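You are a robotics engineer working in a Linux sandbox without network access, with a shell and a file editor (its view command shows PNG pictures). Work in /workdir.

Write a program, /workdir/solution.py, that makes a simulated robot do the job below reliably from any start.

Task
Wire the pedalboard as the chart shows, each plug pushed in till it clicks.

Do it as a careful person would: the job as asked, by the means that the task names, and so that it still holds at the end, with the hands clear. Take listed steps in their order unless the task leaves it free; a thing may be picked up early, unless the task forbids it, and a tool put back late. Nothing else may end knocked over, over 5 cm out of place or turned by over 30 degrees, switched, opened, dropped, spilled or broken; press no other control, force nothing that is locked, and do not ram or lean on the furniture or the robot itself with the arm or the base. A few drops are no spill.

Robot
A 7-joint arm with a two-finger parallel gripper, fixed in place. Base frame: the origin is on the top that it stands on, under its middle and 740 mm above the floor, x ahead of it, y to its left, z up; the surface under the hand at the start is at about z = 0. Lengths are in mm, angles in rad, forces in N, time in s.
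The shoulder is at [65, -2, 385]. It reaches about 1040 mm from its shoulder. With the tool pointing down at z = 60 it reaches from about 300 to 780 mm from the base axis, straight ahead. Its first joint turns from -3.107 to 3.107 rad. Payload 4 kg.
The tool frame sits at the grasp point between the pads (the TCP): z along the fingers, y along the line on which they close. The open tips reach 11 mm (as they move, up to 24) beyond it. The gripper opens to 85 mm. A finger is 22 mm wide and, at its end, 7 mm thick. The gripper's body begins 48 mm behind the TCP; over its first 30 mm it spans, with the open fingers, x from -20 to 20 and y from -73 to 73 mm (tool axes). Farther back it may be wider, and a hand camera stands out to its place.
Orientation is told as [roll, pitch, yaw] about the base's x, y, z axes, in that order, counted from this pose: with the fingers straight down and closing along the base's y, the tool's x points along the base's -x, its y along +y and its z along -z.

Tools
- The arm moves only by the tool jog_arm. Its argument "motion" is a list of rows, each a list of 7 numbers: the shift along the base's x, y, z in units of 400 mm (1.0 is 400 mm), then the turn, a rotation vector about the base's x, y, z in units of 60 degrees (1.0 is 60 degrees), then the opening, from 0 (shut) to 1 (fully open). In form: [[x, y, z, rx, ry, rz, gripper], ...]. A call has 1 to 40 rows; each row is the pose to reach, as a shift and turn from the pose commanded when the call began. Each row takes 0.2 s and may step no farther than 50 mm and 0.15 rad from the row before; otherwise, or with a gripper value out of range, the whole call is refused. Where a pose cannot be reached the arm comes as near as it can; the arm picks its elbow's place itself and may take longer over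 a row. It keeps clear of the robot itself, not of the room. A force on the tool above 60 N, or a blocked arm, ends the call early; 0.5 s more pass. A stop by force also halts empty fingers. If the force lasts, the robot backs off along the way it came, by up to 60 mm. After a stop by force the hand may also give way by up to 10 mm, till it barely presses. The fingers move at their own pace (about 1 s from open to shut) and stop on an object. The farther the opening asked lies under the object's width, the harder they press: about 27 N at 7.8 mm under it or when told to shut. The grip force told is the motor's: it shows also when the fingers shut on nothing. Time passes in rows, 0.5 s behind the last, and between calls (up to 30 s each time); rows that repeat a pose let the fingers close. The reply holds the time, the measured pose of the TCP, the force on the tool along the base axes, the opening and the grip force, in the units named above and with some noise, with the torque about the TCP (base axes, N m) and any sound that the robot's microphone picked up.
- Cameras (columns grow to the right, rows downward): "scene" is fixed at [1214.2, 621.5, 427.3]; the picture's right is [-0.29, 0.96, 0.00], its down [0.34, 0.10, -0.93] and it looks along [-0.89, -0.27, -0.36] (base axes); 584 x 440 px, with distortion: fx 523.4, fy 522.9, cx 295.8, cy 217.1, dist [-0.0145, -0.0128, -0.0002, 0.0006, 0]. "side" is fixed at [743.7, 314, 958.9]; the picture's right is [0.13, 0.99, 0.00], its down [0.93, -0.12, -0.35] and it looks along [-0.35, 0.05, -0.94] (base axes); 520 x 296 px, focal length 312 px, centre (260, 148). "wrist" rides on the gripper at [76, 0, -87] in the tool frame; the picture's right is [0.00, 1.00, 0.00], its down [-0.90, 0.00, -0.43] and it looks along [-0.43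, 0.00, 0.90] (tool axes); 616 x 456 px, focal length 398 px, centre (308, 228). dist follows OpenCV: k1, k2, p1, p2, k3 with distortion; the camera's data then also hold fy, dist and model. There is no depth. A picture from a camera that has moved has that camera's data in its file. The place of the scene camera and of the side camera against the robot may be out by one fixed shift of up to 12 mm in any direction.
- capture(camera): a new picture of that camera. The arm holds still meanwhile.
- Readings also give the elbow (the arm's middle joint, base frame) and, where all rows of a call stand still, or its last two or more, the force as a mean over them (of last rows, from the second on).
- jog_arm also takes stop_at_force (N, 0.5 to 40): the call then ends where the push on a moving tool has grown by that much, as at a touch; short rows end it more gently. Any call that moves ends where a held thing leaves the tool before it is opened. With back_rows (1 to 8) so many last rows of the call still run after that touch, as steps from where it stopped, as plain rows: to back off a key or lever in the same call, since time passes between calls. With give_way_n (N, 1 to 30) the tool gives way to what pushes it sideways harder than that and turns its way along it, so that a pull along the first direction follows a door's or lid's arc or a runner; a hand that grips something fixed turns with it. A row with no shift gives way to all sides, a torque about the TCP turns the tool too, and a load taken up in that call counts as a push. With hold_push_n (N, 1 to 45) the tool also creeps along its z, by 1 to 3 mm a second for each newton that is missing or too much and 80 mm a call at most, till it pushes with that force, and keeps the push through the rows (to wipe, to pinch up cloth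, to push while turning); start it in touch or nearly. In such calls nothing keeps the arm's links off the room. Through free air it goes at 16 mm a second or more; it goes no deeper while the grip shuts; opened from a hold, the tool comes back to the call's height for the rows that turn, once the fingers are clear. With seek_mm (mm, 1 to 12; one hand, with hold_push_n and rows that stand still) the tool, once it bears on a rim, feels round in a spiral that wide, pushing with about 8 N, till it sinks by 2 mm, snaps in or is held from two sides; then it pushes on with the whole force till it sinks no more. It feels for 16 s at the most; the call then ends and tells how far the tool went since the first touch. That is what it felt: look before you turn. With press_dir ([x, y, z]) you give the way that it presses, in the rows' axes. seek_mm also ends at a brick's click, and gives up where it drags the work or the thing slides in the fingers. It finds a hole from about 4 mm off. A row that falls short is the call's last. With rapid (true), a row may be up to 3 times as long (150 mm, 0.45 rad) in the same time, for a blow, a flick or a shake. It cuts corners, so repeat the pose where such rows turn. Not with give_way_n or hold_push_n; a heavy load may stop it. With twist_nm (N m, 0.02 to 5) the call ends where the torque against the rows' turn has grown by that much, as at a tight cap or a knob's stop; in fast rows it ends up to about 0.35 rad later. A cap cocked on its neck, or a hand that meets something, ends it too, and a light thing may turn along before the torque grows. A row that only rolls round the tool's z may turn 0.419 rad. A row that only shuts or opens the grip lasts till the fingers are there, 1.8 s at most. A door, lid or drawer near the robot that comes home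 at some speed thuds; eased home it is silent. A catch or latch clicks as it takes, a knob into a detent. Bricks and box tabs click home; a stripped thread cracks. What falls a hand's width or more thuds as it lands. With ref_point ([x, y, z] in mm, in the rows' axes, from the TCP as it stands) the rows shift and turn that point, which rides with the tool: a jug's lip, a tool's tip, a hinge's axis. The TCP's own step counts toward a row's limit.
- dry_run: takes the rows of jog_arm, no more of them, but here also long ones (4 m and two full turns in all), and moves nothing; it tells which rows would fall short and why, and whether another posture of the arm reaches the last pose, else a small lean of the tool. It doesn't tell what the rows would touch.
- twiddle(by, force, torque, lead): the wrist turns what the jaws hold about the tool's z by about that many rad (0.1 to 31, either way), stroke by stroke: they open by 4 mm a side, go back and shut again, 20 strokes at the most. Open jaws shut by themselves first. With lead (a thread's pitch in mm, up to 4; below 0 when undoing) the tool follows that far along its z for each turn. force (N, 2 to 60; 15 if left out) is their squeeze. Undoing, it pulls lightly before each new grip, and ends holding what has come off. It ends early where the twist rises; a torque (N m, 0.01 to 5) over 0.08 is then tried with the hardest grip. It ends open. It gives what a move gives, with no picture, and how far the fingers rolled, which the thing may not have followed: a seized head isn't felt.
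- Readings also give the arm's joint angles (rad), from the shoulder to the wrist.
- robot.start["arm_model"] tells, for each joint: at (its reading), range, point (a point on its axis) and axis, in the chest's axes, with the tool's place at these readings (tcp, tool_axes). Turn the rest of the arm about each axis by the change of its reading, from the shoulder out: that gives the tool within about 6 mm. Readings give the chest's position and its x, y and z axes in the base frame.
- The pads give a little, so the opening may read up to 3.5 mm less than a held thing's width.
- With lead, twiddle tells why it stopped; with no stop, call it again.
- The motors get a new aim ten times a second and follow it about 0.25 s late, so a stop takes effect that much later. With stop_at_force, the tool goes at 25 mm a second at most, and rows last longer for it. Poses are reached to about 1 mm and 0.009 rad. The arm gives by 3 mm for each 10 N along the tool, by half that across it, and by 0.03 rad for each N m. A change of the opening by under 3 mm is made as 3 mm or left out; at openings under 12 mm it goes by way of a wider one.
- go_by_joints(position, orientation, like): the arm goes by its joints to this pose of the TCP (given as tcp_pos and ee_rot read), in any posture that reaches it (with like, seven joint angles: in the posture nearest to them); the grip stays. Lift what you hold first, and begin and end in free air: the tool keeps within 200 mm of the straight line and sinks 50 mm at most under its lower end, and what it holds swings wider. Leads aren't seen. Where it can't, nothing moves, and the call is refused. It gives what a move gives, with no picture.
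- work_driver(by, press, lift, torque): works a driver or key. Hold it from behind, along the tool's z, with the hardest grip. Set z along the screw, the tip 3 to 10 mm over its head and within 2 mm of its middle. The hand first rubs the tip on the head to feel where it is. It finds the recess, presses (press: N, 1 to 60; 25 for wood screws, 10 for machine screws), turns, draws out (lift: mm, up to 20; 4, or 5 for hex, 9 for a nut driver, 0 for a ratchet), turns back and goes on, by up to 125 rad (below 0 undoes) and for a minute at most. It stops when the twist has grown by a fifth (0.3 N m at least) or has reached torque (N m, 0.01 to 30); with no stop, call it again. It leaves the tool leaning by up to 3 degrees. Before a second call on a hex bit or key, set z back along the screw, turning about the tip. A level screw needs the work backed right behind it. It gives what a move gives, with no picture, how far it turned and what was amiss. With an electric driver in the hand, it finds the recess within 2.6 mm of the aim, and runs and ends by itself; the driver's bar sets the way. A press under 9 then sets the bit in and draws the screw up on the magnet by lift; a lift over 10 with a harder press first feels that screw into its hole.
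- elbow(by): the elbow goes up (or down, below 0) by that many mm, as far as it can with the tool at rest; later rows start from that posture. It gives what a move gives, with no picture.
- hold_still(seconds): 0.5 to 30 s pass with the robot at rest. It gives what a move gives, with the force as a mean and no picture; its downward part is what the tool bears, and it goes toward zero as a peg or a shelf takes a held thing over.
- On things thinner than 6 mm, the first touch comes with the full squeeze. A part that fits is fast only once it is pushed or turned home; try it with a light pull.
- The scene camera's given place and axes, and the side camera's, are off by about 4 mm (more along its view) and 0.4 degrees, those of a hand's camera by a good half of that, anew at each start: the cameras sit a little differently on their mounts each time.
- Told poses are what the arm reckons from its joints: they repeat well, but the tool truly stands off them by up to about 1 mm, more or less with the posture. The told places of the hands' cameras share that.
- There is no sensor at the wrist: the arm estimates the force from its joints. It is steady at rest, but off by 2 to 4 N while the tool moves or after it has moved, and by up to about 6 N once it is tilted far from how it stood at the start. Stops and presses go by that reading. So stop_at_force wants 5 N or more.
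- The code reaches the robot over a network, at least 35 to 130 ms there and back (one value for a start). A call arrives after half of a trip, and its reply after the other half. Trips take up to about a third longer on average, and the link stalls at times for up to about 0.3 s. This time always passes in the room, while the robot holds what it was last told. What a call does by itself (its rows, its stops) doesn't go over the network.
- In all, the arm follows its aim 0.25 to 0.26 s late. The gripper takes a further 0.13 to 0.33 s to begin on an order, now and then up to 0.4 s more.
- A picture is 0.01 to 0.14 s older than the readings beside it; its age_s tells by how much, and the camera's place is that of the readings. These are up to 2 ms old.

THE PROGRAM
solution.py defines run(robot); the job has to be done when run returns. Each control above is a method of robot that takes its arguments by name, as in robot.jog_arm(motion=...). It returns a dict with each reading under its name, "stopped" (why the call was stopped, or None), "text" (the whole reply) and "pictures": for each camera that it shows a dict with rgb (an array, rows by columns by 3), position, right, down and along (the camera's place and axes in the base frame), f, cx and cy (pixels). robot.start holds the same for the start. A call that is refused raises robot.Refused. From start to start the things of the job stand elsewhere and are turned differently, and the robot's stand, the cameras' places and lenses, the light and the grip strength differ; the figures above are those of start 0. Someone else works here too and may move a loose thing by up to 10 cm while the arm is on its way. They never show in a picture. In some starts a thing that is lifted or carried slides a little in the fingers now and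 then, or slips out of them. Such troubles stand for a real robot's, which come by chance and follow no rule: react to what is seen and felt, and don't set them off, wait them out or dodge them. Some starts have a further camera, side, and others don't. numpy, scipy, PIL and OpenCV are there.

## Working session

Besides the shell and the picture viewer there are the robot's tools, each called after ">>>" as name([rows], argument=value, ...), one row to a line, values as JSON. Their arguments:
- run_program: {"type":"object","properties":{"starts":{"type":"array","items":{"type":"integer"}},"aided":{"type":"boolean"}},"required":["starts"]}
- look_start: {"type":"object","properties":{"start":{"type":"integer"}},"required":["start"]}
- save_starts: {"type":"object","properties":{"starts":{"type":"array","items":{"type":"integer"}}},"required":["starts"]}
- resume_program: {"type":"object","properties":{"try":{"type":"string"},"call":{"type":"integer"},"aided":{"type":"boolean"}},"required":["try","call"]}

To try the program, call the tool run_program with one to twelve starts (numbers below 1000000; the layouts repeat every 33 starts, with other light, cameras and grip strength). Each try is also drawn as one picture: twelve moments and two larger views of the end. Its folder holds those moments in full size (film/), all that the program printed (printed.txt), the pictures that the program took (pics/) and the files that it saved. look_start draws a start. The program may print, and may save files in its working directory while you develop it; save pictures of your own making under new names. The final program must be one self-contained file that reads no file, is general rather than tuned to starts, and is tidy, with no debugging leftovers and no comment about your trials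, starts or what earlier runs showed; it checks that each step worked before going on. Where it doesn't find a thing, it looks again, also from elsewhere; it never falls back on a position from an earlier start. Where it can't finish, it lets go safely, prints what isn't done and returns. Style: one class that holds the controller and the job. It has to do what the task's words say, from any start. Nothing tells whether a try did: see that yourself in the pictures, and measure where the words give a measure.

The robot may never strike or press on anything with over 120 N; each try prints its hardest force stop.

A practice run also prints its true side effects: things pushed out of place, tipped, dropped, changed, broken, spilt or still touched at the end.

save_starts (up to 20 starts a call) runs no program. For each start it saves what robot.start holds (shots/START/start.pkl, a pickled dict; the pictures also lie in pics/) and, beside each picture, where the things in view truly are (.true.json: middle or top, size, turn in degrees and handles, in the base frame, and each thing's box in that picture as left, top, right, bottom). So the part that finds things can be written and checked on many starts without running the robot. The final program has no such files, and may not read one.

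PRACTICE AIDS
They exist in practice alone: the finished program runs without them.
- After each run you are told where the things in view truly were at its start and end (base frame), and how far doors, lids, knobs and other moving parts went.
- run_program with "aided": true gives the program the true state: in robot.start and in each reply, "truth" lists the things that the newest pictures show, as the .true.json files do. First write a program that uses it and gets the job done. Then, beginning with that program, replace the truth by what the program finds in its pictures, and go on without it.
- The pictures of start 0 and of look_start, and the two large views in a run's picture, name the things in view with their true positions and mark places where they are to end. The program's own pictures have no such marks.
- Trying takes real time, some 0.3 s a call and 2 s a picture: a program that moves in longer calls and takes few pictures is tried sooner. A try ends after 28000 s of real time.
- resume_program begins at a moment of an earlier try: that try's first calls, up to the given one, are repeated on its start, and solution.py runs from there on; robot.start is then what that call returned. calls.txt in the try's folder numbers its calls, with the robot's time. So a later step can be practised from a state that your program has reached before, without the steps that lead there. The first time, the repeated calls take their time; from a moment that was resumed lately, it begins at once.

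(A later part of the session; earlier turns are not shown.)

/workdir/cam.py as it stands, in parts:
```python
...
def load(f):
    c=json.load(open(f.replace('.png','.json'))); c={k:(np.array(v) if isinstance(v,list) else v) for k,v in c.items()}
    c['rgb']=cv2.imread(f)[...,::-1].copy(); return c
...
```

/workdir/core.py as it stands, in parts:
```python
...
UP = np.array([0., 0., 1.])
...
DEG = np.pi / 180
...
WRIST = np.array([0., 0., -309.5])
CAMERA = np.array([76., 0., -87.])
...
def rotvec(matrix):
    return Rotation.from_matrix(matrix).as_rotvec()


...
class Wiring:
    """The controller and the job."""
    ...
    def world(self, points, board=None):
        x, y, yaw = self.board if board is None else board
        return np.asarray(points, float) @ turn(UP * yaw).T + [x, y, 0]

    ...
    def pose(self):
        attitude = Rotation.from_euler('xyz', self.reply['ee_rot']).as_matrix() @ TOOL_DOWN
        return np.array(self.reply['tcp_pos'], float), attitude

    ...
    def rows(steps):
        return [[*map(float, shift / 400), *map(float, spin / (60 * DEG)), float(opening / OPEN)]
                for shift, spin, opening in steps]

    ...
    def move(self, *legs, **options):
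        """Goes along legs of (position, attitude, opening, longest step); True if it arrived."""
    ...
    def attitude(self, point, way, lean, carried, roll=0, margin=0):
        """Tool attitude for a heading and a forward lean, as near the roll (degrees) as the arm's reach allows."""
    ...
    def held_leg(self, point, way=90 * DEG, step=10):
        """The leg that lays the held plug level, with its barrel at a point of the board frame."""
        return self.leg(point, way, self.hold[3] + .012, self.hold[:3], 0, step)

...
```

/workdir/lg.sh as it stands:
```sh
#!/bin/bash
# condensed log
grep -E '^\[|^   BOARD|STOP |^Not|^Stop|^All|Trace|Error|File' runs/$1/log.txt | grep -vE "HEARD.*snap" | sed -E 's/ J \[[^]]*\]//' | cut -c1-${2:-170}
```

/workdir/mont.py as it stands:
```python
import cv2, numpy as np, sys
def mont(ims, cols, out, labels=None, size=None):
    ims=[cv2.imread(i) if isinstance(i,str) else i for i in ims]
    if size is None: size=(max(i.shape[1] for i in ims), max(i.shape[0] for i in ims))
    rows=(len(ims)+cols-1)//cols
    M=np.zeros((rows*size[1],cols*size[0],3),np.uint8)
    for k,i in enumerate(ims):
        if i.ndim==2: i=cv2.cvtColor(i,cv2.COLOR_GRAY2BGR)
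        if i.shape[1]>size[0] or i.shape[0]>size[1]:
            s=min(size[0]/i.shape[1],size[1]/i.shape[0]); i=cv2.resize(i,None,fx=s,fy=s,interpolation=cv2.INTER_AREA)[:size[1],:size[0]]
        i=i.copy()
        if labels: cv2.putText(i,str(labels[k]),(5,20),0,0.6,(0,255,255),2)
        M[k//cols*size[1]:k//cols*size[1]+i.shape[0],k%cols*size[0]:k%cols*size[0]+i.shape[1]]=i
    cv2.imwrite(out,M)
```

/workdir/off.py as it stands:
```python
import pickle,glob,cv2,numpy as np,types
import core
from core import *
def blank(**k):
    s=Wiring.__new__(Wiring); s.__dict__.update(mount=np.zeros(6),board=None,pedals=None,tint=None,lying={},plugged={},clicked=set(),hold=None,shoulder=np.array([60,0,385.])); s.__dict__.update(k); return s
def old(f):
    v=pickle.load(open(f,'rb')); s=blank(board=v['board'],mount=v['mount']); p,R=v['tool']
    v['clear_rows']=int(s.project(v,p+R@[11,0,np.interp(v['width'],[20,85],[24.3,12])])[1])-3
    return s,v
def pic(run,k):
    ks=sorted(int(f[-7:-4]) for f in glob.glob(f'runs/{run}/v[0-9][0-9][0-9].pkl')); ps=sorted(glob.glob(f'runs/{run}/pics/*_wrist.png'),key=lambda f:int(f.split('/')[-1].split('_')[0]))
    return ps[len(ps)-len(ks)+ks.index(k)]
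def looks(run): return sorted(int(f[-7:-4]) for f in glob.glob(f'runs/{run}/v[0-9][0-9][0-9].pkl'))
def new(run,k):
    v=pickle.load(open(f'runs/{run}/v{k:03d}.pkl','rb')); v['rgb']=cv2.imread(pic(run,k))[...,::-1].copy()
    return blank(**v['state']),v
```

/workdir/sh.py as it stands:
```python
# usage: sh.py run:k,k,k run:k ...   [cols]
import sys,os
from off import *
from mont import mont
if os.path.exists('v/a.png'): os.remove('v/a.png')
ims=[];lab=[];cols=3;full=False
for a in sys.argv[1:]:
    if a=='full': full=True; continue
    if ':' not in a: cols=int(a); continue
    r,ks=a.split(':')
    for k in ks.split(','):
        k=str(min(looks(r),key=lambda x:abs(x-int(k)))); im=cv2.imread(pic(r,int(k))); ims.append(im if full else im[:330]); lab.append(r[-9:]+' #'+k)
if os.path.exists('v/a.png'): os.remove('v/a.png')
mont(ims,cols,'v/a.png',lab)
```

```bash
cd /workdir && for s in 200 201 203 204 205 209 210 220 223 228; do ./an.sh "021_start$s" 60; done | cut -c1-140
```

```text
== 021_start200
 [0] FAULTS {1: 'deaf', 7: 'drop_mid', 6: 'deaf', 3: 'drop_mid'}
 [0] FAULT blind
y1 [65] FAULT deaf
y1 [71] PRESS 1 0.0
y1 [86] PUSH from 30 peak 18 NO CLICK
y1 jog#51 11 stop=6 at [-187.8 -16.8 55.2] F [0.3 0.4 0.7] w 13.9 STOP r3
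y4 BOARD [2, 3, 4, 5, 6, 7, 8, 9, 10, 11] [-0.93 2.99 -0.91]
b3 [147] FAULT drop_mid
b3 [156] LAY None
b6 [222] FAULT deaf
b6 [228] PRESS 6 0.0
b6 [243] PUSH from 30 peak 21 NO CLICK
b6 jog#149 11 stop=6 at [ 23.5 -24.2 55.2] F [-0.1 1.1 -1.3] w 13.9 STOP r4
g7 [339] FAULT drop_mid
g7 [350] LAY None
r2 [498] SLID [-1.1 4.6 1.2]
r2 [522] HELD 0.73 [ 1. 0.3 16.8 17.8] moved [-0.9 0.3 -1.1 7.6] tiperr [ 2.3 0.9 -0.1]
r2 [540] END all real 1519
== 021_start201
 [0] FAULTS {3: 'deaf', 1: 'deaf', 10: 'shift_early', 8: 'deaf'}
 [36] LAY [-257. -90.]
 [40] CARRY FAILED
 [68] LAY [-257. -75.]
 [72] CARRY FAILED
 [103] LAY [-257. -75.]
 [107] CARRY FAILED
 [138] LAY [-257. -75.]
 [142] CARRY FAILED
 [173] LAY [-257. -75.]
 [176] CARRY FAILED
y1 [219] FAULT deaf
y1 [225] PRESS 1 0.25
y1 [238] PUSH from 30 peak 22 NO CLICK
y1 jog#138 11 stop=6 at [-187.3 -22.2 55.8] F [-1.3 -2.2 1.1] w 13.9 STOP r3
b3 [308] FAULT deaf
b3 [314] PRESS 3 1.75
b3 [326] PUSH from 28 peak 24 NO CLICK
b3 jog#192 11 stop=6 at [-105. -24.7 56.3] F [-1.5 -2.8 0.3] w 13.9 STOP r3
w8 [434] FAULT deaf
w8 [440] PRESS 8 0.5
w8 [455] PUSH from 30 peak 24 NO CLICK
w8 jog#269 11 stop=6 at [104.8 -25.4 56.3] F [-0.9 -3.5 2.3] w 13.9 STOP r3
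g7 [501] FAULT shift_early
g7 [501] belief off by [-16. -34. -6.]
g10 [502] SLID [-7.2 34.4 5.7]
g10 BOARD [2, 9, 10] [-2.98 4.91 0.57]
r2 [623] HELD 0.81 [-1.7 -0.5 17.4 17.9] moved [ 0.4 -0.5 -1.5 7.7] tiperr [ 1.4 -0.7 0.3]
r2 [640] END all real 1808
== 021_start203
 [0] FAULTS {2: 'short', 8: 'short', 10: 'drop_mid', 1: 'shift_early'}
 [20] FAULT shift_early
 [20] belief off by [-6. 41. 1.]
y1 jog#25 20 stop=11 at [-174.2 -92.4 71. ] F [ 0.8 -2.2 0.2] w 14.4 STOP r17
y1 [43] CARRY FAILED
y1 [43] LAY None
y1 jog#26 12 stop=7 at [-173.5 -90.5 33.2] F [ 0.5 -0.9 0.7] w 14.4 STOP r12
y1 jog#36 24 stop=8 at [-168.8 -88. 31.9] F [ 0.1 -0.9 1.2] w 23.0 STOP r24
y1 [70] PICK FAILED
y1 [72] BOARD LOST
y1 [73] SEARCH [297. 528. 0.80794487] 7.059523809523808 [5 3 0 2 1 4]
y1 [78] PLAN (1, 0, -12) cost 4.7 open 23 lean 10 roll 0 firm
y1 jog#50 26 stop=8 at [-172.9 -51. 31.6] F [1.4 0.6 1.6] w 23.8 STOP r26
y1 [93] PICK FAILED
y1 [96] PLAN (-3, 0, 0) cost 5.5 open 23 lean 10 roll 0 firm
y1 jog#60 24 stop=8 at [-172.6 -55.6 32.6] F [ 0.8 -0. 1.6] w 23.0 STOP r24
y1 [111] PICK FAILED
y1 [115] PLAN (1, 0, 12) cost 7.0 open 23 lean 10 roll -0 firm
y1 jog#70 26 stop=8 at [-173.9 -50.8 32. ] F [ 1.3 -0.4 1. ] w 23.0 STOP r26
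y1 [131] PICK FAILED
y1 [135] PLAN (-3, 0, -23) cost 8.0 open 23 lean 10 roll 0 firm
y1 jog#80 28 stop=8 at [-173.2 -54.9 32.3] F [0.7 0.1 0.9] w 22.7 STOP r28
y1 [150] PICK FAILED
y1 [154] PLAN (1, 12, 0) cost 8.5 open 23 lean 10 roll -0 firm
w5 [312] HELD 0.49 [-2.7 -1. 18.8 11.3] moved [-0.4 -1. 1.9 1.1] tiperr [ 1.3 -0. -0.2]
w8 [354] FAULT short
w8 [363] PRESS 8 11.5
g10 [436] FAULT drop_mid
g10 [444] LAY None
r2 [570] HELD 0.71 [-0.2 -1.3 17.3 17.6] moved [-1.9 -1.3 -1.6 7.3] tiperr [ 4.1 0.9 -0. ]
r2 [574] FAULT short
r2 [582] PRESS 2 13.0
r2 [602] END all real 1571
== 021_start204
 [0] FAULTS {9: 'short', 7: 'drop_mid', 10: 'drop_front', 1: 'drop_mid'}
 [0] FAULT blind
 [37] LAY [-257. -135.]
y1 [66] FAULT drop_mid
y1 [76] LAY None
g7 [312] FAULT drop_mid
g7 [323] LAY None
g7 [348] HELD 0.86 [-2.9 1.4 16.8 17.6] moved [-0.1 1.4 0.1 7. ] tiperr [-1.2 -1. 0.8]
g10 [367] LOCATE green [ 262. -138. 8. 29.] err [-3.8 -2.8 1. ] -0
g10 [367] PLAN (-7, 0, 0) cost 4.2 open 23 lean 9 roll -24 LOOSE
g10 [379] LAY [ 150. -135.]
g10 [410] FAULT drop_front
g10 [418] LAY None
r9 [510] FAULT short
r9 [521] PRESS 9 11.0
r2 [582] END all real 1533
== 021_start205
 [0] FAULTS {8: 'short', 3: 'drop_mid', 10: 'drop_front', 5: 'shift_late'}
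b3 [102] FAULT drop_mid
b3 [111] LAY None
w5 [208] FAULT shift_late
w5 [208] belief off by [-76. 21. 6.]
w5 jog#125 33 stop=11 at [-22.3 -73.6 69.7] F [ 1.2 -0.7 2. ] w 14.1 STOP r33
w5 [220] CARRY FAILED
w5 [220] LAY None
w5 jog#126 12 stop=7 at [-21.3 -79.7 68.2] F [0.1 1.8 1.9] w 14.1 STOP r4
w5 jog#127 18 stop=7 at [ -4.9 -80.2 67.9] F [-0.3 2.2 0.6] w 14.1 STOP r4
w5 BOARD [2] [-6.94 -5.96 0.26]
w5 [229] BOARD LOST
w5 [231] SEARCH [347. 515. 0.76794487] 7.285714285714286 [5 3 0 2 1 4]
w5 [236] LOCATE white [-93. -55. 7. 124.] err [ 0.2 5.7 -11.3] 10
w5 [236] PLAN (-30, 0, 12) cost 7.6 open 18 lean 10 roll 0 LOOSE
w5 [250] LAY [ 68. -75.]
w8 [334] FAULT short
w8 [340] PRESS 8 13.0
g10 [411] FAULT drop_front
g10 [418] LAY None
r9 [510] HELD 0.76 [-2.8 -0.2 21.1 3.5] moved [-0.7 -0.2 1.5 -6.7] tiperr [-0.4 0.7 -0.6]
r2 [572] END all real 1873
== 021_start209
 [0] FAULTS {6: 'drop_front', 5: 'drop_mid', 3: 'slide', 4: 'drop_mid'}
 [0] FAULT blind
 BOARD [0, 1, 2, 3, 4, 5, 6, 7, 8] [-2.58 0.27 -0.05]
 [54] LAY [-257. -135.]
 [88] LAY [-212. -105.]
y4 [154] FAULT drop_mid
y4 [162] LAY None
b3 [211] FAULT slide
b3 [221] HELD 0.71 [-3.9 1. 19.5 10.8] moved [ 5.6 1. -1.2 -9.2] tiperr [-1.3 0.3 -0.1]
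b6 [249] FAULT drop_front
b6 [257] LAY None
w5 [310] FAULT drop_mid
w5 [322] LAY None
w5 [349] HELD 0.77 [-8. 1. 18.1 18. ] moved [-0.9 1. -0.4 7.7] tiperr [-2. 1.3 0.3]
r2 [536] LOCATE red [-187. -159. 7. 165.] err [-2.5 -0.8 -2.6] -5
r2 [557] HELD 0.76 [ 2.3 0.8 17. 17.6] moved [ 1.5 0.8 -1.9 7.4] tiperr [ 0.9 1.2 -0.2]
r2 [575] END all real 1585
== 021_start210
 [0] FAULTS {8: 'shift_late', 4: 'slide', 7: 'short', 2: 'slide'}
 [36] LAY [-257. -75.]
 [64] LAY [-212. -105.]
y4 [128] FAULT slide
w8 [266] FAULT shift_late
w8 [266] belief off by [-58. 18. 0.]
w8 [274] NOT FACING
w8 [274] LAY None
w8 [284] BOARD LOST
w8 [286] SEARCH [470. 220. -0.004] 7.666666666666667 [5 3 0 2 1 4]
w8 [292] PLAN (-30, 0, 0) cost 5.5 open 18 lean 10 roll -0 LOOSE
w8 [305] LAY [ 68. -75.]
g7 [382] FAULT short
g7 [390] PRESS 7 13.0
r2 [516] FAULT slide
r2 [525] HELD 0.67 [ 2.4 1. 16.6 17.4] moved [-5.7 1. -1.2 15.5] tiperr [ 2.4 -0.3 -0.3]
r2 [542] END all real 1549
== 021_start220
 [0] FAULTS {2: 'slide', 5: 'drop_mid', 7: 'shift_early', 4: 'shift_late'}
y4 [69] FAULT shift_late
y4 [69] belief off by [ 11. -50. 5.]
y4 [84] PUSH from 12 peak 1 NO CLICK
y4 [89] BOARD LOST
y4 [91] SEARCH [620. 24. 0.01381317] 8.273809523809524 [5 3 0 2 1 4]
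b3 jog#88 28 stop=8 at [-45.7 -81. 42. ] F [ 1. -2.3 0.7] w 23.0 STOP r26
b3 [145] PICK FAILED
w5 [233] FAULT drop_mid
w5 [242] LAY None
w8 [319] FAULT shift_early
w8 [319] belief off by [ 38. -17. 7.]
g7 BOARD [9] [ 8.94 -1.2 -0.05]
g7 [321] BOARD LOST
g7 [324] SEARCH [697. 27. 0.012] 7.345238095238095 [3 0 2 1 4 5]
g7 [325] SEARCH [615. 27. 0.004] 7.702380952380953 [5 3 0 2 1 4]
r2 [477] FAULT slide
r2 [485] HELD 0.78 [-2.4 0.5 17.7 17.7] moved [ 7.3 0.5 -1.5 5.5] tiperr [ 1.2 0. -0.6]
r2 [502] END all real 1417
== 021_start223
 [0] FAULTS {4: 'drop_mid', 10: 'slide', 6: 'drop_mid', 1: 'slide'}
 [37] LAY [-257. -75.]
 [41] CARRY FAILED
 [71] LAY [-257. -90.]
 [74] CARRY FAILED
 [103] LAY [-257. -75.]
 [107] CARRY FAILED
 [136] LAY [-257. -75.]
 [140] CARRY FAILED
 [170] LAY [-257. -75.]
 [174] CARRY FAILED
y1 [204] FAULT slide
y4 [240] FAULT drop_mid
y4 [247] LAY None
b6 [337] FAULT drop_mid
b6 [345] LAY None
g10 [513] FAULT slide
r9 jog#307 26 stop=7 at [-161.1 -124.7 190. ] F [ 0.5 1.5 -3.8] w 14.4 STOP r19
r9 [574] HELD 0.77 [-2.9 -0. 21.5 2.1] moved [-0.9 -0. 1.7 -8.1] tiperr [-0.3 0.8 -0.8]
r2 [627] END all real 1807
== 021_start228
 [0] FAULTS {7: 'shift_late', 8: 'drop_front', 9: 'short', 4: 'short'}
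 [0] FAULT blind
 [41] LAY [-257. -90.]
 [72] LAY [-212. -90.]
y4 [148] FAULT short
y4 [155] PRESS 4 13.0
w8 [281] LOCATE white [ 103. -113. 13. 47.] err [-0.2 -3.9 6. ] -2
w8 [295] FAULT drop_front
w8 [303] LAY None
g7 [359] FAULT shift_late
g7 [359] belief off by [-43. -28. -6.]
g7 [371] NOT FACING
g7 [371] LAY None
g7 [382] BOARD LOST
g7 [385] SEARCH [653. 77. 0.02] 7.88095238095238 [5 3 0 2 1 4]
g7 [391] PLAN (1, 0, 34) cost 3.1 open 18 lean 10 roll -0 firm
g7 jog#226 11 stop=9 at [ 7.8 -144.2 30.2] F [-1.2 1.3 1.6] w 14.0 STOP r11
g10 [456] HELD 0.80 [-6. 0.2 24.9 10. ] moved [-3.2 0.2 1.2 -0.6] tiperr [ 0.1 -0.1 -0.2]
g10 [456] LAY None
r9 [556] FAULT short
r9 [564] PRESS 9 11.0
r2 [609] HELD 0.75 [ 1.5 0.5 17.3 15.4] moved [ 0.2 0.5 -0.6 5.5] tiperr [ 0.9 0.3 -0.7]
r2 [626] END all real 1888
```

```bash
cd /workdir && sed -n 20,75p runs/021_start201/log.txt | cut -c1-260; echo ......; grep -n "board \[.*\b3\b" runs/021_start207/log.txt | tail -5
```

```text
   LOOK#12 survey 
   board [0, 1, 2, 3, 4, 5, 6, 10] [-0.58  0.06 -0.01] [ 1.176 -0.575  3.775  0.005  0.001 -0.001]
    jog#13 4  at [  -1.  -113.7  323.4] err [-1.   0.3  0.4] 0.3 F [-0.3 -1.7 -1.3] w 85.2 J [1.5, 0.7, 0.9, 1.4, -0.5, 1.3, -1.3] 
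   LOOK#14 overview r(-213,-93,7;79) r(-166,-101,7;79) y(-106,-80,7;102) y(-59,-74,7;100) b(-8,-83,7;86) b(40,-84,7;82) w(100,-86,7;85) w(147,-90,7;85) g(218,-93,7;89) g(266,-94,7;89)
   board [0, 1, 2, 3, 4, 5, 6, 7, 8, 9, 10, 11] [ 1.18 -0.52 -0.04] 
    jog#15 3  at [-82.7 -85.6 232.9] err [ 0.2  0.4 -0.1] 0.1 F [ 0.2 -1.8  1.2] w 85.2 J [1.7, 0.6, 0.9, 1.8, -0.6, 1.0, -1.3] 
   LOOK#16 overview r(-214,-92,7;79) r(-167,-101,7;79) y(-107,-80,7;102) y(-60,-73,7;100) b(-9,-83,7;86) b(39,-83,7;82) w(99,-86,7;85) w(146,-90,7;85) g(217,-92,7;89) g(265,-93,7;89)
   board [0, 1, 2, 3, 4, 5, 6, 7, 8, 9] [-1.55 -0.01  0.  ] 
    jog#17 4  at [-213.9  -88.2  127.6] err [-0.8  0.2 -0.4] 0.2 F [ 1.2 -1.5 -0.5] w 85.2 J [1.7, 0.6, 0.7, 2.3, -0.9, 0.5, -1.0] 
   LOOK#18 locate 
[25] LOCATE red [-213.  -92.    7.   79.] err [-0.1 -0.3  0. ] -0
[25] PLAN (-3, 0, 0) cost 0.0 open 23 lean 10 roll 0 firm
    jog#20 2  at [-217.3 -115.5  121.6] err [-0.1 -0.2 -0.4] 0.2 F [-0.5 -1.1  0.8] w 34.4 J [1.2, 0.6, 0.4, 2.4, -1.3, 0.4, -0.6] 
    jog#21 1  at [-217.3 -115.5  121.5] err [-0.1 -0.2 -0.5] 0.2 F [-0.5 -1.1  0.8] w 23.6 J [1.2, 0.6, 0.4, 2.4, -1.3, 0.4, -0.6] 
    jog#22 24 stop=8 at [-214.   -98.5   26.8] err [-0.   0.4 -0.3] 0.3 F [ 0.3 -1.   0.2] w 23.6 J [1.3, 0.9, 0.4, 2.4, -2.0, 0.5, 0.1] 
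    jog#23 1  at [-213.9  -98.3   26.1] err [ 0.1  0.3 -0. ] 0.2 F [-0.1 -1.5  0.1] w 23.6 J [1.3, 1.0, 0.4, 2.4, -2.0, 0.5, 0.1] 
    jog#24 1  at [-213.9  -98.3   26.2] err [0.1 0.3 0.1] 0.2 F [-0.3 -1.6  0.2] w 14.3 J [1.3, 1.0, 0.4, 2.4, -2.0, 0.5, 0.1] 
[36] LAY [-257.  -90.]
    jog#26 12 stop=11 at [-256.5  -96.1   50.6] err [-0.5  0.2  7.5] 0.3 F [-0.8 -1.9 -0.1] w 14.3 J [1.2, 0.9, 0.4, 2.5, -1.9, 0.5, 0.1] 
[40] CARRY FAILED
    jog#27 7 stop=7 at [-256.1  -96.    50.6] err [ 0.3  0.1 22.8] 0.3 F [-0.8 -2.   0. ] w 14.3 J [1.2, 0.9, 0.4, 2.5, -1.9, 0.5, 0.1] 
    jog#28 13 stop=7 at [-207.5  -84.6   28.6] err [ 0.  -0.2  0.8] 0.3 F [-0.5 -1.5  0.3] w 14.3 J [1.2, 0.9, 0.3, 2.3, -1.7, 0.4, -0.1] 
    jog#29 1  at [-207.5  -84.6   28.6] err [ 0.  -0.2  0.8] 0.3 F [-0.4 -1.4  0.6] w 22.9 J [1.2, 0.9, 0.3, 2.3, -1.7, 0.4, -0.1] 
    jog#30 12 stop=9 at [-202.  -102.4  123.4] err [ 0.5 -0.4  1.4] 0.3 F [-1.3 -1.9  0.3] w 22.9 J [1.3, 0.6, 0.5, 2.3, -1.1, 0.6, -0.7] 
    jog#31 3  at [-177.3 -104.2  233.5] err [-0.3 -0.2  0.5] 0.1 F [ 0.  -0.1  1.1] w 85.2 J [1.8, 0.4, 0.9, 2.1, -0.5, 0.8, -1.3] 
   LOOK#32 overview r(-209,-79,7;84) r(-165,-100,7;81) y(-105,-80,7;102) y(-58,-73,7;100) b(-8,-83,7;86) b(41,-83,7;82) w(101,-86,7;85) w(147,-90,7;85) g(218,-92,7;89) g(267,-93,7;89)
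   board [0, 1, 2, 3, 4, 5, 6, 7] [ 0.41 -0.66  0.02] 
    jog#33 3  at [-78.8 -84.1 233.1] err [ 0.1 -0.1  0.1] 0.3 F [-0.3 -1.9 -0.5] w 85.2 J [1.6, 0.6, 0.8, 1.8, -0.6, 1.0, -1.3] 
   LOOK#34 overview r(-209,-78,7;84) r(-165,-99,7;81) y(-106,-79,7;102) y(-59,-73,7;100) b(-8,-82,7;86) b(40,-83,7;82) w(100,-85,7;85) w(147,-89,7;85) g(218,-91,7;89) g(266,-92,7;89)
   board [0, 1, 2, 3, 4, 5, 6, 7, 8, 9] [-0.09  0.7   0.01] 
    jog#35 4  at [-209.8  -75.1  128.4] err [-0.4 -0.6  0.4] 0.1 F [ 0.2 -1.6  0.6] w 85.2 J [1.6, 0.6, 0.6, 2.3, -0.8, 0.4, -1.1] 
   LOOK#36 locate 
[56] LOCATE red [-209.  -79.    7.   85.] err [-0.4 -0.4  0. ] 1
[56] PLAN (-3, 0, 0) cost 0.0 open 23 lean 10 roll 0 firm
    jog#38 2  at [-210.9 -102.5  122.5] err [ 0.4 -0.3  0.5] 0.2 F [-0.5 -1.8 -0.3] w 22.9 J [1.2, 0.6, 0.3, 2.4, -1.2, 0.4, -0.7] 
    jog#39 1  at [-210.8 -102.6  122.4] err [ 0.4 -0.4  0.4] 0.2 F [-0.5 -1.9 -0.3] w 22.9 J [1.2, 0.6, 0.3, 2.4, -1.2, 0.4, -0.7] 
    jog#40 24 stop=8 at [-210.   -86.3   27.4] err [-0.  -0.8  0.3] 0.2 F [-1.2 -2.1 -0.1] w 22.9 J [1.2, 0.9, 0.2, 2.4, -2.0, 0.4, 0.1] 
    jog#41 1  at [-209.8  -85.3   26.8] err [0.1 0.  0.7] 0.2 F [-0.5 -1.9  0.6] w 22.9 J [1.2, 0.9, 0.2, 2.4, -2.0, 0.4, 0.1] 
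    jog#42 1  at [-209.9  -85.4   26.9] err [ 0.  -0.1  0.8] 0.2 F [-0.6 -1.6  0.5] w 14.3 J [1.2, 0.9, 0.2, 2.4, -2.0, 0.4, 0.1] 
[68] LAY [-257.  -75.]
    jog#44 12 stop=11 at [-254.4  -82.    52. ] err [ 1.9 -0.3  8.2] 0.4 F [ 0.2 -2.3  0.2] w 14.3 J [1.2, 0.8, 0.2, 2.5, -2.0, 0.4, 0.2] 
[72] CARRY FAILED
    jog#45 7 stop=7 at [-254.   -81.9   52.1] err [ 0.6  0.  24.3] 0.4 F [ 0.3 -2.3  0.2] w 14.3 J [1.2, 0.8, 0.2, 2.5, -2.0, 0.4, 0.2] 
    jog#46 13 stop=7 at [-205.7  -68.5   28.9] err [ 0.3 -0.3  1.1] 0.4 F [-1.1 -1.3  0.6] w 14.3 J [1.1, 0.9, 0.1, 2.3, -1.8, 0.3, -0.0] 
    jog#47 1  at [-205.8  -68.6   28.9] err [ 0.1 -0.4  0.9] 0.4 F [-1.1 -1.3  0.9] w 22.0 J [1.1, 0.9, 0.1, 2.3, -1.8, 0.3, -0.0] 
    jog#48 12 stop=9 at [-203.   -85.9  123.9] err [-0.3  0.1  1.9] 0.5 F [ 0.6 -0.1 -1.2] w 22.0 J [1.2, 0.6, 0.3, 2.3, -1.0, 0.4, -0.8] 
    jog#49 3  at [-176.8 -104.6  233.4] err [ 0.2 -0.6  0.4] 0.4 F [-0.6 -1.9  0. ] w 85.2 J [1.5, 0.3, 0.5, 2.1, -0.2, 0.7, -1.6] 
   LOOK#50 overview r(-206,-64,7;80) r(-161,-94,7;81) y(-106,-80,7;102) y(-59,-73,7;100) b(-8,-83,7;86) b(40,-83,7;82) w(100,-86,7;85) w(147,-90,7;85) g(218,-92,7;89) g(266,-93,7;89)
   board [0, 1, 2, 3, 4, 5, 6, 7] [ 0.22 -0.65 -0.04] 
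    jog#51 3  at [-75.1 -84.3 232.7] err [ 0.8 -0.3 -0.3] 0.3 F [ 0.3 -0.8  1.1] w 85.2 J [1.4, 0.5, 0.5, 1.8, -0.3, 0.9, -1.6] 
   LOOK#52 overview r(-206,-63,7;80) r(-161,-93,7;81) y(-106,-79,7;102) y(-59,-73,7;100) b(-8,-82,7;86) b(40,-83,7;82) w(100,-85,7;85) w(147,-89,7;85) g(218,-91,7;89) g(266,-92,7;89)
   board [0, 1, 2, 3, 4, 5, 6, 7, 8, 9] [-0.16  0.44  0.03] 
    jog#53 4  at [-206.2  -58.7  128.5] err [0.3 0.3 0.5] 0.4 F [-0.6 -0.1  0.5] w 85.2 J [1.5, 0.6, 0.3, 2.3, -0.5, 0.4, -1.6] 
   LOOK#54 locate 
[90] LOCATE red [-206.  -63.    7.   81.] err [-0.1  0.4  0. ] 0
[90] PLAN (-3, 0, 0) cost 0.0 open 23 lean 10 roll -0 firm
......
168:   board [0, 3] [-0.6   1.18  0.16] 
213:   board [2, 5, 6, 7, 8, 9, 10, 11] [ 1.68 -3.68  0.33] 
298:   board [3, 8, 10] [ 0.5   0.58 -1.4 ] 
342:   board [2, 7, 9, 10] [ 0.25 -0.3   0.14] 
403:   board [0, 2, 9, 10, 11] [-0.3   0.06 -0.03] 
```

```bash
cd /workdir && python sh.py full 2 021_start202:264,266,268,270 && echo ok
```

```text
ok
```

View /workdir/v/a.png

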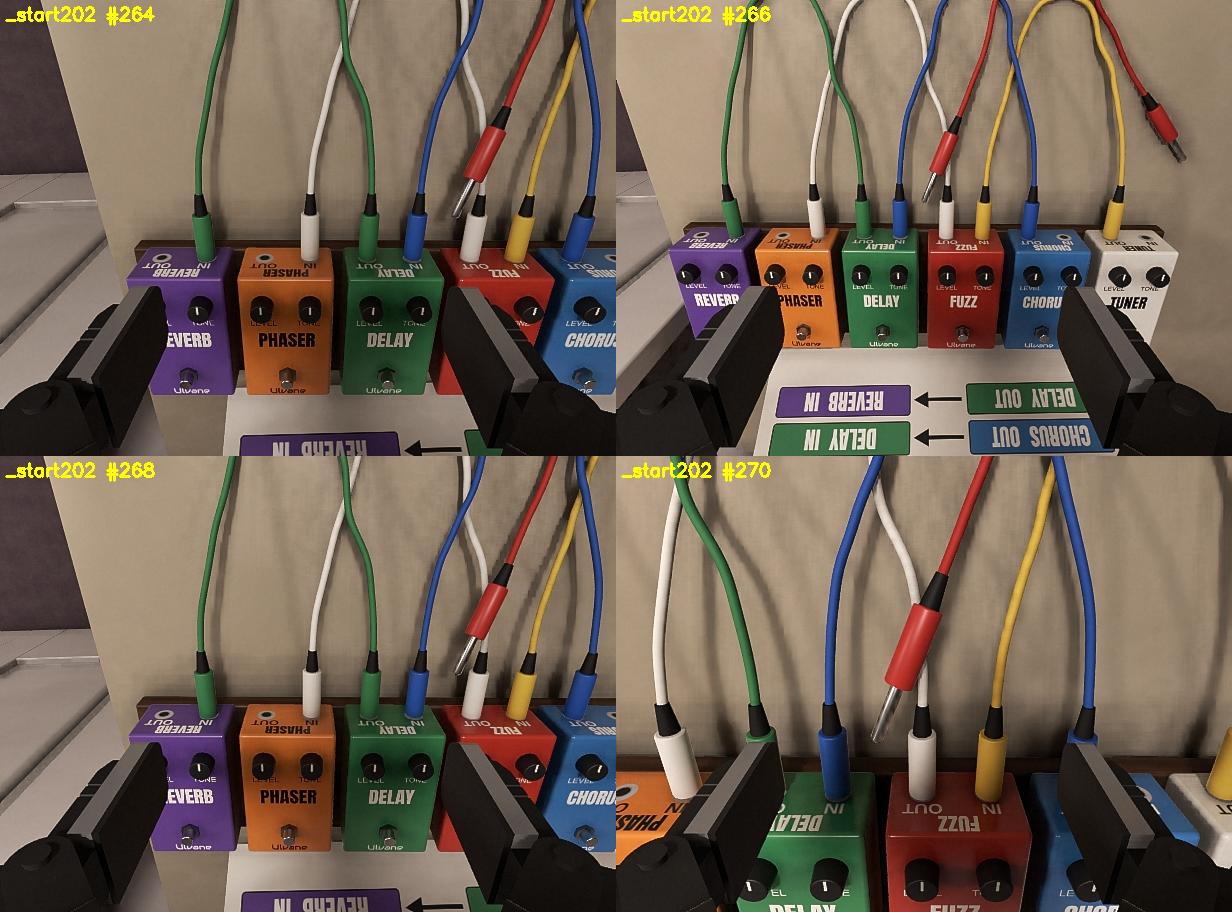

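```bash
cd /workdir && cp core.py core_v3.py && cat off.py t12.py ed.py && python - <<'E'
import pickle,numpy as np
s=pickle.load(open('shots/0/start.pkl','rb')) if __import__('os').path.exists('shots/0/start.pkl') else None
print(s['arm_model'])
E
grep -E "jog#(26|27|28) " runs/021_start223/log.txt | cut -c1-220; sed -n 25,29p runs/021_start201/calls.txt | cut -c1-400
```

```text
import pickle,glob,cv2,numpy as np,types
import core
from core import *
def blank(**k):
    s=Wiring.__new__(Wiring); s.__dict__.update(mount=np.zeros(6),board=None,pedals=None,tint=None,lying={},plugged={},clicked=set(),hold=None,shoulder=np.array([60,0,385.])); s.__dict__.update(k); return s
def old(f):
    v=pickle.load(open(f,'rb')); s=blank(board=v['board'],mount=v['mount']); p,R=v['tool']
    v['clear_rows']=int(s.project(v,p+R@[11,0,np.interp(v['width'],[20,85],[24.3,12])])[1])-3
    return s,v
def pic(run,k):
    ks=sorted(int(f[-7:-4]) for f in glob.glob(f'runs/{run}/v[0-9][0-9][0-9].pkl')); ps=sorted(glob.glob(f'runs/{run}/pics/*_wrist.png'),key=lambda f:int(f.split('/')[-1].split('_')[0]))
    return ps[len(ps)-len(ks)+ks.index(k)]
def looks(run): return sorted(int(f[-7:-4]) for f in glob.glob(f'runs/{run}/v[0-9][0-9][0-9].pkl'))
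def new(run,k):
    v=pickle.load(open(f'runs/{run}/v{k:03d}.pkl','rb')); v['rgb']=cv2.imread(pic(run,k))[...,::-1].copy()
    return blank(**v['state']),v
# replay locate+plan on a logged pair of views: run:wide:top:colour
from off import *
import sys,time
from mont import mont
np.set_printoptions(suppress=True,linewidth=200,precision=1)
ims=[]
for a in sys.argv[1:]:
    run,kw,kt,col=a.split(':'); _,w=new(run,int(kw)); s,t=new(run,int(kt)); s.reachable=lambda *a:True; t0=time.time()
    P=s.find_plugs(t,col) or s.find_plugs(w,col); plug=P[0]; cord=s.trace_cord(t,col,plug); cl=[s.clutter(v,col,plug,cord) for v in(w,t)]
    occ=lambda P:np.min([s.sample(x,m,P,outside=1) for x,m in zip((w,t),cl)],0)
    p=s.plan_grip(plug,cord,occ,[]); print(plug,len(cord),{k:p[k] for k in('cost','key','opening','firm','stance')},s.local(p['position']),round(time.time()-t0,1))
    im=t['rgb'][:330,:,::-1].copy()
    for x,y in s.project(t,s.world(cord[:,:3])): cv2.circle(im,(int(x),int(y)),2,(255,255,0),-1)
    for sd in(-1,1): cv2.polylines(im,[s.project(t,p['position']+np.array([[x,sd*(p['opening']/2+y),TIPS] for x,y in((-11,0),(11,0),(11,7),(-11,7))])@p['attitude'].T).astype(np.int32)],True,(255,0,255),1)
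    ims.append(im)
mont(ims,3,'v/a.png')
s=open('/workdir/core.py').read()
def rep(a,b,n=1):
    global s
    assert s.count(a)==n,(a,s.count(a))
    s=s.replace(a,b)
def between(a,b,new):
    global s
    assert s.count(a)==1,(a,s.count(a))
    i=s.index(a); j=s.index(b,i); s=s[:i]+new+s[j:]
def save(): open('/workdir/core.py','w').write(s)
{'at': [1.20899, 0.38991, -0.13544, 1.70187, 0.05899, 1.05383, 1.77832], 'range': [[-3.05433, 3.05433], [-2.19911, 2.19911], [-3.05433, 3.05433], [0.03491, 2.53073], [-3.05433, 3.05433], [-2.04204, 2.04204], [-3.05433, 3.05433]], 'point': [[60.0, 0.0, -128.3], [65.0, -1.9, 0.0], [99.3, 70.6, 194.6], [121.4, 146.9, 389.5], [152.5, 325.7, 286.8], [171.3, 415.9, 234.4], [171.1, 415.9, 67.0]], 'axis': [[0.0, 0.0, 1.0], [-0.9353, 0.3539, 0.0], [-0.1346, -0.3556, -0.9249], [-0.9709, 0.2339, 0.0513], [-0.1788, -0.8507, 0.4944], [-0.9786, 0.2057, 0.0], [0.0, 0.0001, 1.0]], 'slides': [False, False, False, False, False, False, False], 'tcp': [171.1, 415.9, -75.1], 'tool_axes': [[-1.0, -0.0003, 0.0], [-0.0003, 1.0, -0.0001], [0.0, -0.0001, -1.0]]}
    jog#26 17 stop=11 at [-216.8 -101.4   50.5] err [ 36.9 -20.2   7.9] 7.8 F [-0.4 -1.3  0.8] w 14.4 J [1.1, 0.8, 0.2, 2.5, -1.9, 0.4, 0.0] 
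    jog#27 7 stop=7 at [-216.5 -101.6   50.5] err [ 1.1 -0.6 22. ] 0.7 F [-0.4 -1.3  0.8] w 14.4 J [1.1, 0.8, 0.2, 2.5, -1.9, 0.4, 0.0] 
    jog#28 13 stop=7 at [-168.   -92.    28.8] err [-0.3 -0.8  0.3] 0.5 F [-0.3 -1.6  1.2] w 14.4 J [1.0, 0.9, 0.0, 2.3, -1.6, 0.2, -0.3] 
25 36.0 s dry_run
26 39.8 s jog_arm
27 40.7 s jog_arm
28 44.5 s jog_arm
29 45.7 s jog_arm
```

```bash
cd /workdir && python - <<'E'
from off import *
np.set_printoptions(suppress=True,precision=1)
for run,k,goal in (('021_start201',18,(-257,-90)),('021_start223',18,(-257,-75))):
    ks=looks(run); k=min(ks,key=lambda x:abs(x-k)); s,v=new(run,k); print(run,k,s.board,s.shoulder)
    s.hold=np.array([-3,0,20,10*DEG])
    for g in (goal,(-213,-92),(-257,-150),(-240,-90)):
      for z in (28,24,7):
        p,R,_,_=s.held_leg([*g,z]); w=p+R@WRIST
        print(g,z,p,'wrist',w,np.linalg.norm(w-s.shoulder).round(),'roll',np.degrees(np.arcsin(R[2,1])).round(),'cam',p+R@CAMERA)
E
grep -n "fall short" -r runs/021_start201/*.txt | head -5; grep -c UNREACH runs/021_start201/log.txt runs/021_start223/log.txt; grep -E "jog#26 " runs/021_start201/log.txt; ls runs/021_start201 | head -20
```

```text
021_start201 18 [271.8 499.1   0.8] [ 60.1   0.  384.8]
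(-257, -90) 28 [157.2 250.5  47.1] wrist [208.8 220.8 350.8] 268.0 roll 3.0 cam [223.6 188.5 118.4]
(-257, -90) 24 [157.2 250.5  43.1] wrist [208.8 220.8 346.8] 269.0 roll 3.0 cam [223.6 188.5 114.4]
(-257, -90) 7 [157.  250.3  26.1] wrist [204.8 216.9 330. ] 266.0 roll 2.0 cam [222.5 187.4  97.4]
(-213, -92) 28 [189.3 279.3  47.1] wrist [229.5 238.4 351.2] 294.0 roll 0.0 cam [253.  214.6 118.5]
(-213, -92) 24 [189.3 279.3  43.1] wrist [229.5 238.4 347.2] 295.0 roll 0.0 cam [253.  214.6 114.5]
(-213, -92) 7 [189.3 279.3  26.1] wrist [229.5 238.4 330.2] 298.0 roll 0.0 cam [253.  214.6  97.5]
(-257, -150) 28 [199.6 208.   47.1] wrist [255.  182.  350.4] 269.0 roll 4.0 cam [266.8 146.8 118.3]
(-257, -150) 24 [199.6 208.   43.1] wrist [255.  182.  346.4] 269.0 roll 4.0 cam [266.8 146.8 114.3]
(-257, -150) 7 [199.3 207.8  26.1] wrist [250.9 178.1 329.8] 267.0 roll 3.0 cam [265.7 145.7  97.4]
(-240, -90) 28 [168.6 261.8  47.1] wrist [208.9 220.9 351.2] 268.0 roll 0.0 cam [232.4 197.1 118.5]
(-240, -90) 24 [168.6 261.8  43.1] wrist [208.9 220.9 347.2] 269.0 roll 0.0 cam [232.4 197.1 114.5]
(-240, -90) 7 [168.6 261.8  26.1] wrist [208.9 220.9 330.2] 272.0 roll 0.0 cam [232.4 197.1  97.5]
021_start223 18 [240.  468.7   0.8] [ 60.    0.1 384.9]
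(-257, -75) 28 [118.2 231.6  46.8] wrist [196.2 228.4 346.3] 269.0 roll 10.0 cam [191.2 176.1 117.1]
(-257, -75) 24 [118.2 231.6  42.8] wrist [196.2 228.4 342.3] 269.0 roll 10.0 cam [191.2 176.1 113.1]
(-257, -75) 7 [118.  231.4  25.9] wrist [192.2 224.4 326.2] 267.0 roll 9.0 cam [190.1 175.   96.4]
(-213, -92) 28 [159.7 249.1  47.1] wrist [211.6 219.7 350.8] 269.0 roll 3.0 cam [226.6 187.5 118.4]
(-213, -92) 24 [159.7 249.1  43.1] wrist [211.6 219.7 346.8] 270.0 roll 3.0 cam [226.6 187.5 114.4]
(-213, -92) 7 [159.5 248.8  26.1] wrist [207.6 215.7 330. ] 267.0 roll 2.0 cam [225.5 186.4  97.4]
(-257, -150) 28 [171.5 178.8  46.7] wrist [253.1 179.2 345.3] 266.0 roll 11.0 cam [245.3 124.2 116.8]
(-257, -150) 24 [171.5 178.8  42.7] wrist [253.1 179.2 341.3] 267.0 roll 11.0 cam [245.3 124.2 112.8]
(-257, -150) 7 [171.5 178.8  25.7] wrist [253.1 179.2 324.3] 270.0 roll 11.0 cam [245.3 124.2  95.8]
(-240, -90) 28 [140.2 232.3  47. ] wrist [207.  217.9 348.8] 265.0 roll 7.0 cam [210.5 174.2 117.8]
(-240, -90) 24 [140.2 232.3  43. ] wrist [207.  217.9 344.8] 266.0 roll 7.0 cam [210.5 174.2 113.8]
(-240, -90) 7 [140.2 232.3  26. ] wrist [207.  217.9 327.8] 269.0 roll 7.0 cam [210.5 174.2  96.8]
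runs/021_start201/log.txt:0
runs/021_start223/log.txt:0
    jog#26 12 stop=11 at [-256.5  -96.1   50.6] err [-0.5  0.2  7.5] 0.3 F [-0.8 -1.9 -0.1] w 14.3 J [1.2, 0.9, 0.4, 2.5, -1.9, 0.5, 0.1] 
calls.txt
film
film.png
log.txt
pics
printed.txt
solution.py
v004.pkl
v006.pkl
v008.pkl
v010.pkl
v012.pkl
v014.pkl
v016.pkl
v018.pkl
v032.pkl
v034.pkl
v036.pkl
v050.pkl
v052.pkl
```

```bash
cd /workdir && grep -rhi "fall short\|falls short\|fell short" runs/*/*.txt | sed -E 's/[0-9]+(\.[0-9]+)?/N/g' | cut -c1-400 | sort | uniq -c | sort -rn | head -20; grep -rh "UNREACH" runs/0[12]*/log.txt | wc -l; grep -l "CARRY FAILED" runs/018*/log.txt runs/020*/log.txt
```

```text
      1 {'stopped': None, 'text': "would fall short: row N (row N: the arm would meet the robot's body; short by N mm and N rad; no clear posture reaches the last pose from here; it does with the tool turned by [-N, N, N] rad about the base axes)", 'would fall short': "row N (row N: the arm would meet the robot's body; short by N mm and N rad; no clear posture reaches the last pose from here; it does with
20
runs/020_start41440/log.txt
runs/020_start82739/log.txt
```

```bash
cd /workdir && cp core.py solution.py && cat >> solution.py <<'E'

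import pickle
def run(robot):
    np.set_printoptions(suppress=True,precision=1)
    s=Wiring(robot); s.__dict__.update(pickle.load(open('/workdir/runs/021_start201/v018.pkl','rb'))['state']) if False else None
E
cat > /tmp/x.py <<'E'


import pickle
def run(robot):
    np.set_printoptions(suppress=True,precision=1)
    robot.start.setdefault('arm_model',{'point':[[60,0,0]]})
    s=Wiring(robot); s.__dict__.update(pickle.load(open('/workdir/runs/021_start201/v018.pkl','rb'))['state'])
    s.hold=np.array([-3,0,20,10*DEG]); s.opening=0
    for g in ((-257,-90),(-247,-90),(-237,-90),(-257,-150),(-280,-90)):
      for margin,roll in ((0,0),(20,0),(40,0)):
        R=s.attitude(np.array([*g,7]),90*DEG,10*DEG,s.hold[:3],roll,margin); p=s.world([*g,7])-R@s.hold[:3]
        spin=rotvec(R@s.aim[1].T)
        r=robot.dry_run(motion=s.rows([(p+h*UP-s.aim[0],spin,23) for h in (22,0)]))
        print(g,margin,p,np.hypot(*p[:2]).round(),np.degrees(np.arcsin(R[2,1])).round(),r['text'][:300])
    s.move((s.aim[0]+25*UP,s.aim[1],0,8))
    for g in ((-237,-90),(-247,-90),(-257,-90)):
      for margin in (0,20,40):
        R=s.attitude(np.array([*g,7]),90*DEG,10*DEG,s.hold[:3],0,margin); p=s.world([*g,7])-R@s.hold[:3]
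        ok=s.move((p+30*UP,R,0,10),(p+3*UP,R,0,8)); print(g,margin,ok,s.pose()[0]-p,s.reply['joint angles'],s.reply['text'].split(']]')[-1][:300])
        s.move((p+30*UP,R,0,10))
E
cat core.py /tmp/x.py > solution.py
```

```text
(no output)
```

>>> resume_program(try="021_start201", call=24, aided=true)

```text
start 201: the program ran to its end; ended at 64 s after 34 calls; force stops 0; side effects: pb red lead a is still touched; picture: runs/022_start201/film.png
truly, at the start (base frame, mm): red patch lead middle [278.0, 189.0, 3.0]; red patch plug middle [181.0, 290.0, 7.0], turned 34.0 degrees; red patch plug middle [221.0, 317.0, 7.0], turned 34.0 degrees; yellow patch lead middle [372.0, 319.0, 5.0]; yellow patch plug middle [247.0, 372.0, 7.0], turned 57.0 degrees; yellow patch plug middle [276.0, 410.0, 7.0], turned 55.0 degrees; blue patch lead middle [422.0, 353.0, 4.0]; blue patch plug middle [320.0, 440.0, 7.0], turned 41.0 degrees; blue patch plug middle [355.0, 474.0, 7.0], turned 37.0 degrees; white patch lead middle [504.0, 426.0, 3.0]; white patch plug middle [399.0, 514.0, 7.0], turned 40.0 degrees; white patch plug middle [435.0, 544.0, 7.0], turned 40.0 degrees; green patch lead middle [599.0, 511.0, 3.0]; green patch plug middle [487.0, 592.0, 7.0], turned 44.0 degrees; green patch plug middle [522.0, 625.0, 7.0], turned 44.0 degrees; pedalboard middle [221.0, 550.0, 43.0], turned 45.0 degrees
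truly, at the end (base frame, mm): red patch lead middle [267.0, 180.0, 11.0]; red patch plug middle [146.0, 259.0, 39.0], turned 44.0 degrees; red patch plug middle [221.0, 317.0, 7.0], turned 34.0 degrees; yellow patch lead middle [372.0, 319.0, 5.0]; yellow patch plug middle [247.0, 372.0, 7.0], turned 57.0 degrees; yellow patch plug middle [276.0, 410.0, 7.0], turned 55.0 degrees; blue patch lead middle [422.0, 353.0, 4.0]; blue patch plug middle [320.0, 440.0, 7.0], turned 41.0 degrees; blue patch plug middle [355.0, 474.0, 7.0], turned 37.0 degrees; white patch lead middle [504.0, 426.0, 3.0]; white patch plug middle [399.0, 514.0, 7.0], turned 40.0 degrees; white patch plug middle [435.0, 544.0, 7.0], turned 40.0 degrees; green patch lead middle [599.0, 511.0, 3.0]; green patch plug middle [487.0, 592.0, 7.0], turned 44.0 degrees; green patch plug middle [522.0, 625.0, 7.0], turned 44.0 degrees; pedalboard middle [221.0, 550.0, 43.0], turned 45.0 degrees
[158.5 252.1  25.9] 298.0 9.0 every row is in reach
(-247, -90) 0 [163.5 257.   26.2] 305.0 0.0 would fall short: row 2 (row 2: the arm would meet the robot's body; short by 18.0 mm and 0.0 rad; no clear posture reaches the last pose from here; it does with the tool turned by [-0.262, 0.0, 0.035] rad about the base axes)
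(-247, -90) 20 [164.4 258.   26.1] 306.0 4.0 every row is in reach
(-247, -90) 40 [165.4 258.9  26. ] 307.0 8.0 every row is in reach
(-237, -90) 0 [170.6 264.   26.2] 314.0 0.0 every row is in reach
(-237, -90) 20 [171.1 264.5  26.2] 315.0 2.0 every row is in reach
(-237, -90) 40 [172.  265.4  26.1] 316.0 6.0 every row is in reach
(-257, -150) 0 [199.2 208.   26.1] 288.0 3.0 every row is in reach
(-257, -150) 20 [200.1 208.9  26. ] 289.0 7.0 every row is in reach
(-257, -150) 40 [200.8 209.6  25.9] 290.0 10.0 every row is in reach
(-280, -90) 0 [141.4 235.3  26.1] 274.0 6.0 would fall short: row 1, 2 (row 1: the arm would meet the robot's body; short by 31.0 mm and 0.105 rad; no clear posture reaches the last pose from here; it does with the tool turned by [-0.506, 0.0, 0.105] rad about the base axes)
(-280, -90) 20 [142.3 236.2  25.9] 276.0 10.0 would fall short: row 1, 2 (row 1: the arm would meet the robot's body; short by 22.0 mm and 0.087 rad; no clear posture reaches the last pose from here; it does with the tool turned by [-0.175, 0.192, 0.052] rad about the base axes)
(-280, -90) 40 [143.  236.9  25.7] 277.0 13.0 would fall short: row 1, 2 (row 1: the arm would meet the robot's body; short by 15.0 mm and 0.07 rad; no clear posture reaches the last pose from here; it does with the tool turned by [-0.175, 0.192, 0.052] rad about the base axes)
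(-237, -90) 0 True [-0.3  0.1  2.6] [1.297, 0.955, 0.414, 2.442, -2.016, 0.562, 0.213] 
(-237, -90) 20 True [ 0.3 -0.4  3.1] [1.253, 0.937, 0.37, 2.409, -1.915, 0.506, 0.131] 
(-237, -90) 40 True [ 0.6 -0.5  2.9] [1.155, 0.916, 0.264, 2.332, -1.614, 0.403, -0.155] 
(-247, -90) 0 False [ 0.3 -0.1 17.5] [1.251, 0.894, 0.349, 2.48, -2.056, 0.504, 0.278] 
(-247, -90) 20 True [0.3 0.1 4. ] [1.126, 0.911, 0.197, 2.402, -1.936, 0.365, 0.159] 
(-247, -90) 40 True [ 0.1 -0.3  3.4] [0.925, 0.908, -0.045, 2.323, -1.48, 0.161, -0.279] 
(-257, -90) 0 False [ 0.4  0.2 27.4] [0.511, 0.984, -0.654, 2.452, -1.124, -0.387, -0.627] 
(-257, -90) 20 False [-0.3 -0.  13.8] [0.614, 0.962, -0.485, 2.381, -1.29, -0.213, -0.456] 
(-257, -90) 40 True [-0.4 -0.3  4. ] [0.815, 0.927, -0.197, 2.334, -1.23, 0.045, -0.524]
```

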